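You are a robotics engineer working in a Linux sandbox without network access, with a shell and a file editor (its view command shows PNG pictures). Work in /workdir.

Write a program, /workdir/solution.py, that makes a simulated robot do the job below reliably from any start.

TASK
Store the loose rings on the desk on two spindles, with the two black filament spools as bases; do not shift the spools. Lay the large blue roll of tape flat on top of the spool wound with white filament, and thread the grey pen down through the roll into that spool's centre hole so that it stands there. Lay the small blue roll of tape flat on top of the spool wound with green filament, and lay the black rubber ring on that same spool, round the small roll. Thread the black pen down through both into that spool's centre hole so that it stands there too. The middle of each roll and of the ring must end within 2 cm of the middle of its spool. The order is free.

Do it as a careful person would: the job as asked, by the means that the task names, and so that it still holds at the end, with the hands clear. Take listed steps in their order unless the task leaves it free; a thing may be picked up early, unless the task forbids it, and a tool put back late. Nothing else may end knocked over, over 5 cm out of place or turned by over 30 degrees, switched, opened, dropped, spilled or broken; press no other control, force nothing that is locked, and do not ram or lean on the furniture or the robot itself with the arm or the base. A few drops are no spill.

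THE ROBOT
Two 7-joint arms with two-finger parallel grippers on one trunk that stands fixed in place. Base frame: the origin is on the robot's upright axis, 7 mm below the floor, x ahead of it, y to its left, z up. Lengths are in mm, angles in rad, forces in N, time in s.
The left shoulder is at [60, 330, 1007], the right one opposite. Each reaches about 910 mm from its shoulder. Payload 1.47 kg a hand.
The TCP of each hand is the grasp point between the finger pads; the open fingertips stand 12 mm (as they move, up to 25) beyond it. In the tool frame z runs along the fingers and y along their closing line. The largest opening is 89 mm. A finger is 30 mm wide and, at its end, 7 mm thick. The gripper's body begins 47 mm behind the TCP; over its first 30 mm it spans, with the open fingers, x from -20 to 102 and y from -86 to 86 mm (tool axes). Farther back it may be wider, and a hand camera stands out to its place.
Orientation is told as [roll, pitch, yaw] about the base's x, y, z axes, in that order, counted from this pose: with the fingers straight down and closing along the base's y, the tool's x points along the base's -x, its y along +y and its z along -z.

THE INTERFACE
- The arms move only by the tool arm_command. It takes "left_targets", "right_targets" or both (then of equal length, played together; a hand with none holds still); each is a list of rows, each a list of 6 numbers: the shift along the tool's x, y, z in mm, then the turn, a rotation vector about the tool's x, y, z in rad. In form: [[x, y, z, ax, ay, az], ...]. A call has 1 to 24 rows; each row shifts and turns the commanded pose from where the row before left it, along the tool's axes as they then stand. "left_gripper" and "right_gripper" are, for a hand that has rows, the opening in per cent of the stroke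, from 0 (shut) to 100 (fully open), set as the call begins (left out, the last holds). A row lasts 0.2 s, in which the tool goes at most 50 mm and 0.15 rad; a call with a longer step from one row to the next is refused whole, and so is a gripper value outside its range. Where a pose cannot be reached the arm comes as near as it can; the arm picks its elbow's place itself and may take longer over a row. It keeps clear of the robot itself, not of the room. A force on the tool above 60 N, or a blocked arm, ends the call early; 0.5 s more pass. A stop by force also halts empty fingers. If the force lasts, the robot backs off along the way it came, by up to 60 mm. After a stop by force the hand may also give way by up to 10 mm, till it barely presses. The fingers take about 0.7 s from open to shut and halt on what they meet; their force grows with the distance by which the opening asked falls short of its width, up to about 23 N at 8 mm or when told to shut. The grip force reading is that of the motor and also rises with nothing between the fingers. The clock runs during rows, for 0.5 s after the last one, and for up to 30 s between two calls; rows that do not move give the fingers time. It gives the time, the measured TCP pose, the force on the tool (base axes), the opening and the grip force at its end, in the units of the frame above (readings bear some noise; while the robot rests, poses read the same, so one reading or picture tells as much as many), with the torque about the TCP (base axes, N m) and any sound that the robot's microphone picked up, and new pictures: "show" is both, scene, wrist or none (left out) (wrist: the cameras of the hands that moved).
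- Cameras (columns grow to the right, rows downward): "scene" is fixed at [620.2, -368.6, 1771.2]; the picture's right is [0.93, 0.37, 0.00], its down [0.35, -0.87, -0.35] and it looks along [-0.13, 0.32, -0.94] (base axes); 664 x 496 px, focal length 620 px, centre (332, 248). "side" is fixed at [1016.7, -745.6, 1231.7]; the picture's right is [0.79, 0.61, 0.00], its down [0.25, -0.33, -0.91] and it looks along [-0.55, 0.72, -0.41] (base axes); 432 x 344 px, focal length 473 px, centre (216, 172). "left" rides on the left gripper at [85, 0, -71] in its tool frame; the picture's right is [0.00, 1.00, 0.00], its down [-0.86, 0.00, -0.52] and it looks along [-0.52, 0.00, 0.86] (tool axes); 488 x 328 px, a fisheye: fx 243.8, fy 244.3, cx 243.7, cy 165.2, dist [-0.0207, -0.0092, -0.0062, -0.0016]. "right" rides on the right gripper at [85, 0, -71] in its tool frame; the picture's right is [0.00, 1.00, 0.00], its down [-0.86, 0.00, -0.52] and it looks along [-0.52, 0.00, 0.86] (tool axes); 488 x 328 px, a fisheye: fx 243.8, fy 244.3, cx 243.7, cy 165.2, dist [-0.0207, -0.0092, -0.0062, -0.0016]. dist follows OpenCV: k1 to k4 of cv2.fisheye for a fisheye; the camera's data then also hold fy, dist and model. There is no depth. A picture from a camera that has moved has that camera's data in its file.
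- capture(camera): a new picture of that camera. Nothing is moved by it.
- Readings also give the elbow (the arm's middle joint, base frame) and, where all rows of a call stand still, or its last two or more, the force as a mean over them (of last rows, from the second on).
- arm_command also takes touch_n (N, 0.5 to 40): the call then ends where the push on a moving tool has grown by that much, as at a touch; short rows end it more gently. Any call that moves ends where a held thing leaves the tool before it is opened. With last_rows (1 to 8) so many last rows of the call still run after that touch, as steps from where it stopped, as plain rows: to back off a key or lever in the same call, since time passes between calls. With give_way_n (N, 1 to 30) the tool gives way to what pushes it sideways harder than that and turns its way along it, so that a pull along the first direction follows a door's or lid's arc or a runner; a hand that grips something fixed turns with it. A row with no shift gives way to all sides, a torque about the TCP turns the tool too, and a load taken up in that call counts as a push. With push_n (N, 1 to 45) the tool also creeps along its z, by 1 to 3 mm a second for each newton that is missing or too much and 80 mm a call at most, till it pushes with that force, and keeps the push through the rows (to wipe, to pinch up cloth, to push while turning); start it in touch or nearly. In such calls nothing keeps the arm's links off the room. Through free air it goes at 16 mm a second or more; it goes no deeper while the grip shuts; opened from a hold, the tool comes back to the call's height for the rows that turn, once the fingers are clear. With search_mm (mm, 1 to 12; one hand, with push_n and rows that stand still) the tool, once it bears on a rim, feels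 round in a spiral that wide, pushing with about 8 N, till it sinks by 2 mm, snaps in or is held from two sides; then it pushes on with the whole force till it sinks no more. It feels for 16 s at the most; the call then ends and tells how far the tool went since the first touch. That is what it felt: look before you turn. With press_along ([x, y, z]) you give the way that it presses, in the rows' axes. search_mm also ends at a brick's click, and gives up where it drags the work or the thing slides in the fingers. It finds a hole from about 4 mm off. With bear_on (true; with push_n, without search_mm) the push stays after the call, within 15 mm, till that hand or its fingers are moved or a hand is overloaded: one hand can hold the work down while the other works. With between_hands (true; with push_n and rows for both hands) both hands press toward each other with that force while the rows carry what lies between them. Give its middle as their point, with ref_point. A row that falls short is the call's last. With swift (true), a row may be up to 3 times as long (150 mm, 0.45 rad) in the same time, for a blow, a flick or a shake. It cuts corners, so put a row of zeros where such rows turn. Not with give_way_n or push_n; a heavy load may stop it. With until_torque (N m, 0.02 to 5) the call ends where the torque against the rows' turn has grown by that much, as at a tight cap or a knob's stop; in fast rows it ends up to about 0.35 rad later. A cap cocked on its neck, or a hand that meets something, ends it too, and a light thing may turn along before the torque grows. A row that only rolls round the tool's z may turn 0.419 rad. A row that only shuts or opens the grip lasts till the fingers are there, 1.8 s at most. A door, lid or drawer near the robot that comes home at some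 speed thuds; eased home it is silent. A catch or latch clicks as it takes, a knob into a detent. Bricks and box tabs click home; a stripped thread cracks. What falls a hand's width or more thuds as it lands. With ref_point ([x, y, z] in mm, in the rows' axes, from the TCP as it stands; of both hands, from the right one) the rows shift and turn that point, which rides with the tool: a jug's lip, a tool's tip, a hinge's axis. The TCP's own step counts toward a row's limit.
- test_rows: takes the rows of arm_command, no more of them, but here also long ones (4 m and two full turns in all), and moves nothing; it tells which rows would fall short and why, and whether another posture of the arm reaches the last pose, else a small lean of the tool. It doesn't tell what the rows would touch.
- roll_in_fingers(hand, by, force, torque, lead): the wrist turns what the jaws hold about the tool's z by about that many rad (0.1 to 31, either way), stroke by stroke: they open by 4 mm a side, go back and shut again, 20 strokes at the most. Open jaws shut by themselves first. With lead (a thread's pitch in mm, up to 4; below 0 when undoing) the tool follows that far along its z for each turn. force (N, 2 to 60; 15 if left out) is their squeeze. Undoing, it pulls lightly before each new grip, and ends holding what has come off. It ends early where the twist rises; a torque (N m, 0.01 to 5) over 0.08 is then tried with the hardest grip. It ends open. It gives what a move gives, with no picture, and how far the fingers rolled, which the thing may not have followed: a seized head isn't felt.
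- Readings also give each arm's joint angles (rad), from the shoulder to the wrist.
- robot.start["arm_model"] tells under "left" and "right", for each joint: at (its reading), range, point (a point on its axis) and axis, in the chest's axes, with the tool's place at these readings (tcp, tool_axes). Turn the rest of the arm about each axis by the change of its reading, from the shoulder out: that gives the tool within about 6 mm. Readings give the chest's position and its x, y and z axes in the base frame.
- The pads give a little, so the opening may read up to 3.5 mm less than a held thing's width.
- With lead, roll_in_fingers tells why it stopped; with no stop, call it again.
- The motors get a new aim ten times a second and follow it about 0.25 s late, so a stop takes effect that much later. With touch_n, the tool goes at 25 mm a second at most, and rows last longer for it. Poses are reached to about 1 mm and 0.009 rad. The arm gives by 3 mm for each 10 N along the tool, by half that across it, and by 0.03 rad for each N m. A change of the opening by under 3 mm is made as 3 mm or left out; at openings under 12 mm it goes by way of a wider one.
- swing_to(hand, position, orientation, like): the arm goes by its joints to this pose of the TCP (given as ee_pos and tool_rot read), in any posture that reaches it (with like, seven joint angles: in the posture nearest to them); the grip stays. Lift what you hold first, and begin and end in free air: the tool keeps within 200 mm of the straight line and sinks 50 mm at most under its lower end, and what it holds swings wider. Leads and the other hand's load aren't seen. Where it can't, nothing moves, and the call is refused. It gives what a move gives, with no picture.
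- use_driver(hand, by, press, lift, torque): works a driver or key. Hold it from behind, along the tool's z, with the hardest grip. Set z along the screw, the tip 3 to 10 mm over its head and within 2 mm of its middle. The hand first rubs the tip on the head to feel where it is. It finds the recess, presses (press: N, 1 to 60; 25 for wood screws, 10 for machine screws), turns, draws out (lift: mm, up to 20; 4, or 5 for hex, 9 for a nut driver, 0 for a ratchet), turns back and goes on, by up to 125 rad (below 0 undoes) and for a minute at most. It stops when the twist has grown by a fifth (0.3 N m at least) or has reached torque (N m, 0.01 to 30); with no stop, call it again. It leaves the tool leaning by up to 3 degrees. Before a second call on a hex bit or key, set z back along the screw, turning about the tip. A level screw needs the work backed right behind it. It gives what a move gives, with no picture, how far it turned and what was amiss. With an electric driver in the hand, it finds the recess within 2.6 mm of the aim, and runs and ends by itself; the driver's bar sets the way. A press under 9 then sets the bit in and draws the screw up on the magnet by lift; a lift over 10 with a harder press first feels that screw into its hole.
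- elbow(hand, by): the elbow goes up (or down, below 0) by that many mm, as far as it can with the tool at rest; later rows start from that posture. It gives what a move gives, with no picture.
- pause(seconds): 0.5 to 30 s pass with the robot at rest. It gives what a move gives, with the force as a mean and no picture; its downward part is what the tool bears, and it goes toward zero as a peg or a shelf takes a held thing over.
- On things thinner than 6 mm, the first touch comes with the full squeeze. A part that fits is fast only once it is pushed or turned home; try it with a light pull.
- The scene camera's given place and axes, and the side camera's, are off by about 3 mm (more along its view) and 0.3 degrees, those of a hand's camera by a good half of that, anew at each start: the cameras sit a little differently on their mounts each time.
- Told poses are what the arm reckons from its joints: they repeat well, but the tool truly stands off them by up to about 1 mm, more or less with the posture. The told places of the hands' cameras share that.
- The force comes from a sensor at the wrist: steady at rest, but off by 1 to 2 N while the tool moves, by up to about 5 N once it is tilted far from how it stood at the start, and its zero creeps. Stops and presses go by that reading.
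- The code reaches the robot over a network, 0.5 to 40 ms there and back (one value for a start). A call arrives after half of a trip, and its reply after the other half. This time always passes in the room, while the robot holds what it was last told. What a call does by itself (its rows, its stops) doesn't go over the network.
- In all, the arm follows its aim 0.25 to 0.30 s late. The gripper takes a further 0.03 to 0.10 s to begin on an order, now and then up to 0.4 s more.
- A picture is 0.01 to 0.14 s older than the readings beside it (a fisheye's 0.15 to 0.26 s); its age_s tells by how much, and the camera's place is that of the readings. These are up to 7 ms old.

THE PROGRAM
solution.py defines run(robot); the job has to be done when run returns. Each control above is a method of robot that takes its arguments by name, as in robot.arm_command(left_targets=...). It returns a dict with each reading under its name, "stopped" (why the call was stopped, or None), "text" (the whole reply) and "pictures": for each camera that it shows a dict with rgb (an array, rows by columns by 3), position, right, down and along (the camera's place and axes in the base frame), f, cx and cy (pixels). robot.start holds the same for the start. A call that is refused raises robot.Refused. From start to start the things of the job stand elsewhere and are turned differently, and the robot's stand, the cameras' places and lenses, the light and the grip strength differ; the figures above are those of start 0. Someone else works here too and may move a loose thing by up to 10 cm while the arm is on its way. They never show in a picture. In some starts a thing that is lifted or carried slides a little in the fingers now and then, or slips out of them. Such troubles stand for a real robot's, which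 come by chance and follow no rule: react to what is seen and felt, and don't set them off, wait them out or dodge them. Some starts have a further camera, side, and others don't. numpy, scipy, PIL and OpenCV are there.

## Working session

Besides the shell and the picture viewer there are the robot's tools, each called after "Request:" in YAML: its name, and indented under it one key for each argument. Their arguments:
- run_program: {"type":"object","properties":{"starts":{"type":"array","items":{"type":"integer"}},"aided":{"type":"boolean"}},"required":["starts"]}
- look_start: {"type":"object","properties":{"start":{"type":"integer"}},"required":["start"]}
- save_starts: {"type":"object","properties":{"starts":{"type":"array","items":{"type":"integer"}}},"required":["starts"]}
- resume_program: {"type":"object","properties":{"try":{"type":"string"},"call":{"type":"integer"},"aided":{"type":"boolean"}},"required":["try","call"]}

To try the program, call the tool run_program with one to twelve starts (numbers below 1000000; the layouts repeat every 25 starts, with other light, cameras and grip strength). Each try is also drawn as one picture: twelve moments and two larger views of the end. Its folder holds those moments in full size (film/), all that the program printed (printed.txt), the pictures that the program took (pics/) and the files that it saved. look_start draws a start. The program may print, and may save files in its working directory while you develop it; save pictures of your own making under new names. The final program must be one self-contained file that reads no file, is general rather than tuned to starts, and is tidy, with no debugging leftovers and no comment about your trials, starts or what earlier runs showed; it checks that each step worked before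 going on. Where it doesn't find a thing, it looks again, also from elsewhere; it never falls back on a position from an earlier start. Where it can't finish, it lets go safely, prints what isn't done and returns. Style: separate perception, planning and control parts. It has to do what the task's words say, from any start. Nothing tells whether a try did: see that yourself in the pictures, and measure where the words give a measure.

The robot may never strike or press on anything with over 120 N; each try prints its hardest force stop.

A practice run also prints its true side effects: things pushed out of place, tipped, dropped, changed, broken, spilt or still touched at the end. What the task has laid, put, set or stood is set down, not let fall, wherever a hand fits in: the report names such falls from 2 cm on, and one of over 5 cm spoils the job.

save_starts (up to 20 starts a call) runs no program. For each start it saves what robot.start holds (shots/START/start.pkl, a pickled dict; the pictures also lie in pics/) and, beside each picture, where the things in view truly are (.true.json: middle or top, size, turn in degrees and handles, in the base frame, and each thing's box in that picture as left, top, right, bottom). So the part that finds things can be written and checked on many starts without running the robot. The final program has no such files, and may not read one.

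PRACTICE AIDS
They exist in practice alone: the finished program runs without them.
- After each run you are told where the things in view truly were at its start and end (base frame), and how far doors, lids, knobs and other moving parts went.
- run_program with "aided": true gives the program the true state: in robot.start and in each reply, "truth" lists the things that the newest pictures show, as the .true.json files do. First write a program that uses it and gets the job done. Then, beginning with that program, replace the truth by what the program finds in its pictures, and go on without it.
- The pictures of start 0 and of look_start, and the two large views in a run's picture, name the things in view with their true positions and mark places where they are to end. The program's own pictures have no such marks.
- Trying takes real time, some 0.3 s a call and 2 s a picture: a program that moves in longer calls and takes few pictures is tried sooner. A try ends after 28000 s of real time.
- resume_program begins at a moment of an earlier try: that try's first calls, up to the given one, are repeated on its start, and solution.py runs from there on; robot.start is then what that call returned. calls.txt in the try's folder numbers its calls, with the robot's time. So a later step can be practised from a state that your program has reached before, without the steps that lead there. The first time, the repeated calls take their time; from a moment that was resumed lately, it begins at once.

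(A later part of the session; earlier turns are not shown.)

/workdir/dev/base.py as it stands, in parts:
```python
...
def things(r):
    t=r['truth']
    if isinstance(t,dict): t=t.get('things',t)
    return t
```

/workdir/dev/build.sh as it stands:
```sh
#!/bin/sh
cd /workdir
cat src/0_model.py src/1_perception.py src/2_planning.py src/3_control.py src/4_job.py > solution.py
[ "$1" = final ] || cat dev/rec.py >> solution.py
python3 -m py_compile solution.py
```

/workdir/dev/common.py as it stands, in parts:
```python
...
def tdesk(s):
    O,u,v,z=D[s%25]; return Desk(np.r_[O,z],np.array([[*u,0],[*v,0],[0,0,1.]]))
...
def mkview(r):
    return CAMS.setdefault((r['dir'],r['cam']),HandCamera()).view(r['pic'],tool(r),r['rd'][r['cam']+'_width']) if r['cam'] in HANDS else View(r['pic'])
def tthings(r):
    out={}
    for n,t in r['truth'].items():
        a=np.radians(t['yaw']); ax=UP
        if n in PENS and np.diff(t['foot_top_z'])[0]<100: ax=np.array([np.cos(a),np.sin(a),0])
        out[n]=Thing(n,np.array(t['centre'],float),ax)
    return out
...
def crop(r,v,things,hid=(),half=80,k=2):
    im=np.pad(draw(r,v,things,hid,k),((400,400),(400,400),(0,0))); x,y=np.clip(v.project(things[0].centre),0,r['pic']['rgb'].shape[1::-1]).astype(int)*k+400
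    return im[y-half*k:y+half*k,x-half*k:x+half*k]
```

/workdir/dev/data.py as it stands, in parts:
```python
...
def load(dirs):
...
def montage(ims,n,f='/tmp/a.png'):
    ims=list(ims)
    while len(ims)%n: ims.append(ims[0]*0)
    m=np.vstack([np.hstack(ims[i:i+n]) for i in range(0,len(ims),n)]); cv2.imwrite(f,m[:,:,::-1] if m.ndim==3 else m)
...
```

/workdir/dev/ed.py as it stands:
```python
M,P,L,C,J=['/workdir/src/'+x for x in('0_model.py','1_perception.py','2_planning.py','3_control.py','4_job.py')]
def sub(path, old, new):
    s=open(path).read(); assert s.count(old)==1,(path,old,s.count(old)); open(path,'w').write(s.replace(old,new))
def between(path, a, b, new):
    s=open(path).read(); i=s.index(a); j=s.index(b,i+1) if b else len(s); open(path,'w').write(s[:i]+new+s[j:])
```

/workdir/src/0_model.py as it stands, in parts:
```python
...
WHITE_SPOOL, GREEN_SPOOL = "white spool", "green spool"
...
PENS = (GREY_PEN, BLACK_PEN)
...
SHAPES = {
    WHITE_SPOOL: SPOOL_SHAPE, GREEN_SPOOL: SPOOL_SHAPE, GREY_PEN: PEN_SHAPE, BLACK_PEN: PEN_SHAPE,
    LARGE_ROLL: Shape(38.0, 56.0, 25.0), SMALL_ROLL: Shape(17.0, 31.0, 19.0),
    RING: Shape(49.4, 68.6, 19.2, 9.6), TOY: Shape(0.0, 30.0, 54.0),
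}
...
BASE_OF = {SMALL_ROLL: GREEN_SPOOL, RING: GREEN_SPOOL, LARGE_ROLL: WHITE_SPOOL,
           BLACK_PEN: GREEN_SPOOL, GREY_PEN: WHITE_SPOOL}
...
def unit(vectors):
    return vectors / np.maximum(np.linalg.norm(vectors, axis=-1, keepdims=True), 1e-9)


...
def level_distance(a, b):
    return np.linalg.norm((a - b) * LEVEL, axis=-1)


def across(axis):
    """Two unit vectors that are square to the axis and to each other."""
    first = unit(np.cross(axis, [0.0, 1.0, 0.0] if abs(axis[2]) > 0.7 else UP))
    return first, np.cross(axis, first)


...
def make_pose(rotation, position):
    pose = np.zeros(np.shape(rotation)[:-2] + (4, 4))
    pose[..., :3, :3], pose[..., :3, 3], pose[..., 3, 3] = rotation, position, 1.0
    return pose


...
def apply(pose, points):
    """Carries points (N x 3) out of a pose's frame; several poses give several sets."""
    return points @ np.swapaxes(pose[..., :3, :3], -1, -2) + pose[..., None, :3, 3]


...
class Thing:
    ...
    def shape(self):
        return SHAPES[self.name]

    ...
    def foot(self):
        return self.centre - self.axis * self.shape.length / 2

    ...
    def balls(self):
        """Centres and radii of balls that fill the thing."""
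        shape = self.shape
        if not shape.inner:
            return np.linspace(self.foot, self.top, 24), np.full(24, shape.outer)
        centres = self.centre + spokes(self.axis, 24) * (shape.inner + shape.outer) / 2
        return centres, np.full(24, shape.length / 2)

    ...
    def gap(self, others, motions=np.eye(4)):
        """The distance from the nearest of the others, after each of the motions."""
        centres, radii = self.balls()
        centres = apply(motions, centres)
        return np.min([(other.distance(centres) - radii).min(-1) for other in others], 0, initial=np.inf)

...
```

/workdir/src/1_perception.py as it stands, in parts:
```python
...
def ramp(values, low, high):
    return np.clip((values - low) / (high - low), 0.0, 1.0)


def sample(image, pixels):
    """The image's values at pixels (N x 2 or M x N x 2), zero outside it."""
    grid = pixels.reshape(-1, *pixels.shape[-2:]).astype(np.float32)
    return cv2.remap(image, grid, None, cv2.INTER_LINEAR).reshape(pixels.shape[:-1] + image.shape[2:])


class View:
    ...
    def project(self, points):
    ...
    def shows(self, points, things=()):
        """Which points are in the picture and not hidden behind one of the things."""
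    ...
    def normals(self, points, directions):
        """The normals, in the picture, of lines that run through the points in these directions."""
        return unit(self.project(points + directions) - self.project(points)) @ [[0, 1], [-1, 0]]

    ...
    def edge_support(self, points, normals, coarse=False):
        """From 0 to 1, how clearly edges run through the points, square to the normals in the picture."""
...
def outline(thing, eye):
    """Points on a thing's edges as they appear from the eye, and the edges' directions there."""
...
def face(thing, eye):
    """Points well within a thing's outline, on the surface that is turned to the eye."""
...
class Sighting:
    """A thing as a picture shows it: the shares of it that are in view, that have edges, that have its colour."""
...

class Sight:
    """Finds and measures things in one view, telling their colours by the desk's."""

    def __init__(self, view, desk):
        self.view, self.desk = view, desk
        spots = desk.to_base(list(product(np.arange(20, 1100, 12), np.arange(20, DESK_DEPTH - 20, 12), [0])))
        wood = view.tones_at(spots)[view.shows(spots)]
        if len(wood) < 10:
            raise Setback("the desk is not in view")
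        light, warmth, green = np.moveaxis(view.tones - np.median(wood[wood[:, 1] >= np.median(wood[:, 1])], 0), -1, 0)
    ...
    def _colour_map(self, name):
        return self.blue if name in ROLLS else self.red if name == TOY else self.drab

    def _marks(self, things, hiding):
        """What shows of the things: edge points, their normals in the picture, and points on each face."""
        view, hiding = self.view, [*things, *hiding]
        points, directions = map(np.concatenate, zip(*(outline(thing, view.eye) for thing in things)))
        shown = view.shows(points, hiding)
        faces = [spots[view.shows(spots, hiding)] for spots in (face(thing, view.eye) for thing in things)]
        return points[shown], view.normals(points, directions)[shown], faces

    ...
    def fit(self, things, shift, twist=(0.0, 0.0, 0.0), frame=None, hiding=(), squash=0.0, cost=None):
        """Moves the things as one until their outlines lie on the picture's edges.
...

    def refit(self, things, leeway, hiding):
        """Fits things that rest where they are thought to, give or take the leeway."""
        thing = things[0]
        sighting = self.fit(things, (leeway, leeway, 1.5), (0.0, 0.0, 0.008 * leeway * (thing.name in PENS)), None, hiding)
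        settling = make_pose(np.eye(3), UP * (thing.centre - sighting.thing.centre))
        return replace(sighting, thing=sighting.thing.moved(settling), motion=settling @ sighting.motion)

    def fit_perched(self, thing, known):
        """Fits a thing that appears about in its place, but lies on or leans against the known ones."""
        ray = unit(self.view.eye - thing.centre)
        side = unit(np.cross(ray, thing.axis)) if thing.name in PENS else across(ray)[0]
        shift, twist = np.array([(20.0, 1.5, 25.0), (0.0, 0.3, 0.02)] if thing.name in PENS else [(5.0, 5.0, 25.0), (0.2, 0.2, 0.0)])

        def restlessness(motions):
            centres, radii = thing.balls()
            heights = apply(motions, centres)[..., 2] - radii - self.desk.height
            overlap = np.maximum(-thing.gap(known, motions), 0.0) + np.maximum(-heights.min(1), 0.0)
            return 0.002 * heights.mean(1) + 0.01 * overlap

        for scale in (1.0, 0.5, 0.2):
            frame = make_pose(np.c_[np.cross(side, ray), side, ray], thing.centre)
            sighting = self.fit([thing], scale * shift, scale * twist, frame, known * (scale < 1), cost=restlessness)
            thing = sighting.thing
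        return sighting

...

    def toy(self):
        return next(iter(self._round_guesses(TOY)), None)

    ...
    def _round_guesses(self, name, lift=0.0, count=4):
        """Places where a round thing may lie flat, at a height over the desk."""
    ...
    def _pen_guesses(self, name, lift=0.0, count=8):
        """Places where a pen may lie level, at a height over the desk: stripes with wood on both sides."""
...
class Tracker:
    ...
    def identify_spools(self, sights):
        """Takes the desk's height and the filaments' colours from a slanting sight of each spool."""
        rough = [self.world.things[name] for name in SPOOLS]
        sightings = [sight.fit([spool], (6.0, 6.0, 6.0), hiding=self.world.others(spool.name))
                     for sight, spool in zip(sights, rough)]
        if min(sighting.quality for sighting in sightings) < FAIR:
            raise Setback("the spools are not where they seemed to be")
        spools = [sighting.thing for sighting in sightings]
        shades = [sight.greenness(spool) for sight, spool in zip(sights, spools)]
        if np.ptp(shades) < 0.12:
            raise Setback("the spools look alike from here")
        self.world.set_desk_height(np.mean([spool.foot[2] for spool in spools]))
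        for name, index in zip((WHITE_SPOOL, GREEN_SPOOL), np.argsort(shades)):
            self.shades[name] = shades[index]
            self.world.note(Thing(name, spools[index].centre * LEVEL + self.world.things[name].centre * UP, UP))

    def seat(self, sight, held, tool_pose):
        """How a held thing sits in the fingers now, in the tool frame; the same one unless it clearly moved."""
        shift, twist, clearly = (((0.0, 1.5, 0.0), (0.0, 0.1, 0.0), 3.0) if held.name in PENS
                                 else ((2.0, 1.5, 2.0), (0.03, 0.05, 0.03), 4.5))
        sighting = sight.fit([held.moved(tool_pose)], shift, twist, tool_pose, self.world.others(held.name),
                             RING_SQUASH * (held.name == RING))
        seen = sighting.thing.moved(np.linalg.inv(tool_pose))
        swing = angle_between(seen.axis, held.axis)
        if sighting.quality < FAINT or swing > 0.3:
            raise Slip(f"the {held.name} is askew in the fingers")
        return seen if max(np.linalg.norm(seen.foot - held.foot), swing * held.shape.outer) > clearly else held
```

```bash
cd /workdir && cat > /tmp/e2.py <<'E'
exec(open('/workdir/dev/ed.py').read())
between(P,"    def _marks(self","    def refit(self",'''    def evidence(self, things, hiding, motions, coarse):
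        """For each motion of the things, the support for the edges that show and the match of their faces' colours."""
        view, hiding = self.view, [*things, *hiding]
        points, directions = map(np.concatenate, zip(*(outline(thing, view.eye) for thing in things)))
        support = view.edge_support(apply(motions, points), view.normals(points, directions), coarse)
        faces = [face(thing, view.eye) for thing in things]
        colours = [sample(self._colour_map(thing.name), view.project(apply(motions, spots)))[:, view.shows(spots, hiding)]
                   for thing, spots in zip(things, faces)]
        return support[:, view.shows(points, hiding)], np.hstack(colours)

''')
sub(P,'''class Sight:
''','''def fit(sights, things, shift, twist=(0.0, 0.0, 0.0), frame=None, hiding=(), squash=0.0):
    """Moves the things as one until their outlines lie on the pictures' edges.

    Shift and twist say how far off they may be along and about the frame's axes, squash by what
    share they may be shortened along its y. The search draws motions at random, each round
    from the spread of the best ones of the round before.
    """
    frame = make_pose(np.eye(3), things[0].centre) if frame is None else frame
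    leeway, random = np.r_[shift, twist, squash / 2], np.random.default_rng(0)

    def motion(steps, rigid=False):
        steps = steps * leeway
        local = make_pose(Rotation.from_rotvec(steps[..., 3:6]).as_matrix(), steps[..., :3])
        if not rigid:
            local[..., 1, :] *= 1.0 - squash - steps[..., 6:]
        return frame @ local @ np.linalg.inv(frame)

    mean, trials = np.zeros(7), random.standard_normal((900, 7)) * (leeway > 0)
    for stage in range(12):
        current = motion(mean, rigid=True)
        moved, changes = [thing.moved(current) for thing in things], motion(trials) @ np.linalg.inv(current)
        support, colours = map(np.hstack, zip(*(sight.evidence(moved, hiding, changes, stage < 3) for sight in sights)))
        if support.shape[1] < 12 or not colours.size:
            return Sighting(moved[0], current, 0.0, 0.0, 0.0)
        best = trials[np.argsort(0.003 * (trials ** 2).sum(1) - support.mean(1) - 0.25 * colours.mean(1))[:20]]
        mean = best.mean(0)
        trials = np.r_[[mean], best, mean + 0.3 * random.standard_normal((200, 20)) @ (best - mean)]
    return Sighting(moved[0], current, support.shape[1] / 84, ramp(support[0], 0.15, 0.35).mean(), colours[0].mean())


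def fit_perched(sights, guess, eye, known):
    """Fits a thing that appears from the eye where the guess lies, but may lie higher and at a slant."""
    ray = unit(eye - guess.centre)
    thing = replace(guess, centre=guess.centre + 25.0 * ray)
    shift, twist = np.array([(20.0, 2.0, 25.0), (0.0, 0.35, 0.03)] if thing.name in PENS else [(6.0, 6.0, 25.0), (0.25, 0.25, 0.0)])
    for scale in (1.0, 0.6, 0.3):
        side = unit(np.cross(ray, thing.axis)) if thing.name in PENS else across(ray)[0]
        frame = make_pose(np.c_[np.cross(side, ray), side, ray], thing.centre)
        sighting = fit(sights, [thing], scale * shift, scale * twist, frame, known if scale < 1.0 else ())
        thing = sighting.thing
    return sighting


class Sight:
''')
sub(P,"self.fit(things, (leeway","fit([self], things, (leeway")
between(P,"    def fit_perched(self","    def toy(",'''    def guesses(self, name):
        return self._pen_guesses(name) if name in PENS else self._round_guesses(name)

    def search(self, name, known):
        """Sightings of what may be a thing that lies on the desk, clear of the known ones."""
        sightings = [self.refit([guess], 3.0, known) for guess in self.guesses(name) if not any(map(guess.takes_place_of, known))]
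        return [sighting for sighting in sightings if not any(map(sighting.thing.takes_place_of, known))]

''')
sub(P,"sight.fit([spool]","fit([sight], [spool]")
sub(P,"sight.fit([held","fit([sight], [held")
E
python3 /tmp/e2.py && dev/build.sh && cat > dev/t_perch.py <<'E'
import sys; sys.path.insert(0,'/workdir/dev')
from common import *
R=pickle.load(open('/tmp/perch.pkl','rb'))
def ttilt(n,t):
    if n in PENS: return np.degrees(np.arcsin(np.clip((np.diff(t['foot_top_z'])[0]-9.5)/140,0,1)))
    return min(t['tilt'],180-t['tilt'])
ims=[]; G=[]; g=[]
for r in R:
    if g and g[-1]['s']!=r['s']: g=[]
    if r['cam']=='scene': G.append((g,r)); g=[]
    else: g.append(r)
for g,r in G:
    if len(sys.argv)>1 and str(r['s']) not in sys.argv[1:]: continue
    T=tthings(r); d=tdesk(r['s']); d.corner[2]=T[WHITE_SPOOL].foot[2]
    odd=[n for n in BASE_OF if n in T and (T[n].centre[2]-d.height-(4.6 if n in PENS else SHAPES[n].length/2)>2.5) and not (n not in PENS and level_distance(T[n].centre,T[BASE_OF[n]].centre)<10 and ttilt(n,r['truth'][n])<3)]
    S=[Sight(mkview(x),d) for x in g]
    known=[t for n,t in T.items() if n not in odd]
    for n in odd:
        if np.mean([np.linalg.norm(s.view.eye-T[n].centre) for s in S])>400: continue
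        t0=time.time(); ss=[fit_perched(S,gs,s.view.eye,known) for s in S for gs in s.guesses(n)[:4]]
        ss=sorted([s for s in ss if not any(map(s.thing.takes_place_of,known))],key=lambda s:-s.quality)
        if not ss: print(r['s'],r['i'],n,'NONE'); continue
        errs=[min(np.linalg.norm(s.thing.centre-T[m].centre) for m in odd if SHAPES[m]==SHAPES[n]) for s in ss]
        s=ss[0]; tl=np.degrees(s.thing.tilt); tl=90-tl if n in PENS else tl
        print(r['s'],r['i'],n,'h%.0f t%.0f |'%(T[n].centre[2]-d.height,ttilt(n,r['truth'][n])),'q%.2f'%s.quality,(s.thing.centre-T[n].centre).round(),'t%.0f'%tl,'|',' '.join('%.2f/%.0f/v%.1f/g%.0f'%(x.quality,e,x.in_view,x.thing.gap(known)) for x,e in list(zip(ss,errs))[:5]),'%.1fs'%(time.time()-t0))
        ims+=[crop(x,y.view,[s.thing],known,70,2) for x,y in zip(g,S)]
montage(ims[:36],6)
E
OMP_NUM_THREADS=1 python3 dev/t_perch.py
```

```text
27 154 small roll h50 t0 | q0.79 [ 0. -0.  0.] t0 | 0.79/0/v4.1/g1 0.78/1/v4.2/g1 0.74/2/v4.2/g-3 1.5s
27 154 rubber ring h40 t30 | q0.85 [ 1. -0.  1.] t30 | 0.85/1/v3.4/g6 0.85/1/v3.4/g6 0.85/1/v3.4/g6 0.85/1/v3.4/g6 0.00/158/v0.0/g-21 3.2s
30 70 black pen h29 t0 | q0.39 [-35.  29.  19.] t49 | 0.39/49/v2.2/g-6 0.33/73/v2.8/g9 0.24/60/v1.2/g-12 0.19/71/v2.4/g-9 0.16/86/v1.9/g-11 6.3s
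30 105 black pen h29 t0 | q0.83 [23. 66. 13.] t49 | 0.83/72/v0.4/g-7 0.75/286/v3.0/g-5 0.47/347/v2.1/g131 0.46/67/v1.2/g-11 0.44/547/v1.9/g19 6.3s
30 137 rubber ring h41 t32 | q0.68 [-1. -1.  1.] t32 | 0.68/1/v3.3/g1 0.67/1/v3.3/g1 0.67/1/v3.3/g1 0.00/513/v0.0/g-3 3.4s
31 70 black pen h30 t1 | q0.75 [ -6. -12. -36.] t35 | 0.75/38/v1.8/g-7 0.57/18/v3.0/g4 0.53/107/v1.9/g-7 0.45/40/v2.3/g-13 0.33/83/v1.6/g-13 6.2s
31 121 rubber ring h42 t33 | q0.84 [ 1. -1.  2.] t34 | 0.84/2/v3.1/g1 0.84/2/v3.1/g1 0.84/2/v3.1/g1 2.9s
33 113 black pen h34 t27 | q0.92 [-4.  3. -5.] t27 | 0.92/7/v2.7/g-0 0.92/7/v2.7/g-0 0.92/7/v2.7/g-1 0.92/7/v2.7/g-1 0.92/7/v2.7/g-1 6.0s
33 145 large roll h52 t0 | q1.00 [-0.  1. -2.] t1 | 1.00/2/v3.9/g-3 1.00/2/v3.9/g-3 1.0s
33 145 black pen h34 t27 | q0.94 [-1. -3. -4.] t26 | 0.94/5/v1.7/g-4 0.94/5/v1.7/g-3 0.85/107/v0.6/g-8 0.79/269/v2.0/g158 0.39/113/v1.6/g110 5.7s
35 42 grey pen h44 t0 | q0.95 [-67. 471. -50.] t23 | 0.95/478/v0.5/g-6 0.88/3/v3.0/g1 0.62/333/v1.5/g-6 0.52/284/v3.0/g16 0.48/321/v1.5/g-6 5.7s
35 74 black pen h44 t0 | q0.64 [-136.  144.  -74.] t53 | 0.64/211/v0.6/g-11 0.60/248/v0.5/g-10 0.52/155/v1.8/g-10 0.47/178/v2.2/g-11 0.46/295/v1.0/g199 5.6s
35 74 grey pen h44 t0 | q0.64 [-249.  312.  -74.] t53 | 0.64/211/v0.6/g-11 0.60/248/v0.5/g-10 0.52/155/v1.8/g-10 0.47/178/v2.2/g-11 0.46/295/v1.0/g199 5.7s
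```

```bash
cd /workdir && cat > /tmp/e3.py <<'E'
exec(open('/workdir/dev/ed.py').read())
between(P,"def fit_perched(","class Sight:",'''def fit_perched(guess, sight, sights, known):
    """Fits a thing that one of the sights shows where the guess lies, but that may lie higher and at a slant."""
    first = sight.refit([guess], 3.0, ())
    thing = replace(first.thing, centre=first.thing.centre + 25.0 * unit(sight.view.eye - first.thing.centre))
    for slide, rise, lean in ((0.3, 20.0, 0.3), (1.5, 8.0, 0.12), (1.5, 3.0, 0.04)):
        ray = unit(sight.view.eye - thing.centre)
        if thing.name in PENS:
            side = unit(np.cross(ray, thing.axis))
            axes, shift, twist = (thing.axis, side, np.cross(thing.axis, side)), (15.0, slide, rise), (0.0, lean, slide / 70)
        else:
            axes, shift, twist = (*across(ray), ray), (5.0, 5.0, rise), (lean, lean, 0.0)
        sighting = fit(sights, [thing], shift, twist, make_pose(np.transpose(axes), thing.centre), known if slide > 1.0 else ())
        thing = sighting.thing
    return sighting


''')
sub('/workdir/dev/t_perch.py',"fit_perched(S,gs,s.view.eye,known)","fit_perched(gs,s,S,known)")
sub('/workdir/dev/t_perch.py',"if not any(map(s.thing.takes_place_of,known))","if s.in_view>1.4 and s.thing.gap(known)>-6 and s.thing.balls()[0][:,2].min()>d.height-2")
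E
python3 /tmp/e3.py;OMP_NUM_THREADS=1 python3 dev/t_perch.py
```

```text
27 154 small roll h50 t0 | q0.79 [ 0. -0.  0.] t0 | 0.79/0/v4.1/g1 0.79/0/v4.1/g1 0.76/2/v4.2/g-0 1.5s
27 154 rubber ring h40 t30 | q0.85 [ 1. -0.  1.] t30 | 0.85/1/v3.4/g6 0.85/1/v3.4/g6 0.85/1/v3.4/g6 0.85/1/v3.4/g6 3.0s
30 70 black pen h29 t0 | q0.90 [ 1. -1. -0.] t0 | 0.90/1/v3.0/g-1 0.90/1/v3.0/g-1 0.90/1/v3.0/g-1 0.90/1/v3.0/g-1 0.34/73/v2.7/g-4 5.8s
30 105 black pen h29 t0 | q0.75 [ -21. -285.   -4.] t13 | 0.75/286/v3.0/g-5 0.75/285/v3.0/g-4 0.75/285/v3.0/g-4 0.47/532/v1.9/g7 6.0s
30 137 rubber ring h41 t32 | q0.67 [-1. -1.  1.] t32 | 0.67/1/v3.3/g1 0.67/1/v3.3/g1 0.67/1/v3.3/g1 3.3s
31 70 black pen h30 t1 | q0.87 [ 1.  0. -1.] t1 | 0.87/2/v3.0/g-2 0.87/2/v3.0/g-2 0.87/2/v3.0/g-2 0.52/29/v3.0/g13 6.0s
31 121 rubber ring h42 t33 | q0.84 [ 1. -1.  2.] t34 | 0.84/2/v3.1/g1 0.84/2/v3.1/g1 0.84/2/v3.1/g1 2.9s
33 113 black pen h34 t27 | q0.44 [-132.  -21.   42.] t41 | 0.44/140/v1.8/g90 5.6s
33 145 large roll h52 t0 | q1.00 [-0.  1. -2.] t1 | 1.00/2/v3.9/g-3 1.00/2/v3.9/g-3 0.9s
33 145 black pen h34 t27 | q0.94 [-1. -2. -4.] t26 | 0.94/5/v1.7/g-3 0.94/5/v1.7/g-4 0.60/117/v1.5/g111 0.32/150/v3.0/g10 5.7s
35 42 grey pen h44 t0 | q0.88 [ 0. -0.  2.] t0 | 0.88/2/v3.0/g2 6.1s
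35 74 black pen h44 t0 | q0.22 [-144.  133.   14.] t4 | 0.22/196/v2.2/g37 5.8s
35 74 grey pen h44 t0 | q0.22 [-257.  301.   14.] t4 | 0.22/196/v2.2/g37 5.8s
```

```bash
cd /workdir && sed -i 's/>d.height-2/>d.height-8/; s/gap(known)>-6/gap(known)>-7/' dev/t_perch.py && OMP_NUM_THREADS=1 python3 dev/t_perch.py 30 33 35
```

```text
30 70 black pen h29 t0 | q0.90 [ 1. -1. -0.] t0 | 0.90/1/v3.0/g-1 0.90/1/v3.0/g-1 0.90/1/v3.0/g-1 0.90/1/v3.0/g-1 0.34/73/v2.7/g-4 6.4s
30 105 black pen h29 t0 | q0.86 [ 0.  3. -6.] t1 | 0.86/6/v1.5/g-7 0.76/290/v2.9/g-7 0.75/286/v3.0/g-5 0.75/285/v3.0/g-4 0.75/285/v3.0/g-4 6.4s
30 137 rubber ring h41 t32 | q0.67 [-1. -1.  1.] t32 | 0.67/1/v3.3/g1 0.67/1/v3.3/g1 0.67/1/v3.3/g1 3.4s
33 113 black pen h34 t27 | q0.92 [-4.  3. -5.] t27 | 0.92/7/v2.7/g-0 0.92/7/v2.7/g-0 0.92/7/v2.7/g-0 0.92/7/v2.7/g-0 0.92/7/v2.7/g-0 6.1s
33 145 large roll h52 t0 | q1.00 [-0.  1. -2.] t1 | 1.00/2/v3.9/g-3 1.00/2/v3.9/g-3 1.0s
33 145 black pen h34 t27 | q0.94 [-1. -2. -4.] t26 | 0.94/5/v1.7/g-3 0.94/5/v1.7/g-4 0.60/117/v1.5/g111 0.32/150/v3.0/g10 5.9s
35 42 grey pen h44 t0 | q0.88 [ 0. -0.  2.] t0 | 0.88/2/v3.0/g2 6.0s
35 74 black pen h44 t0 | q0.22 [-144.  133.   14.] t4 | 0.22/196/v2.2/g37 5.9s
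35 74 grey pen h44 t0 | q0.22 [-257.  301.   14.] t4 | 0.22/196/v2.2/g37 6.0s
```

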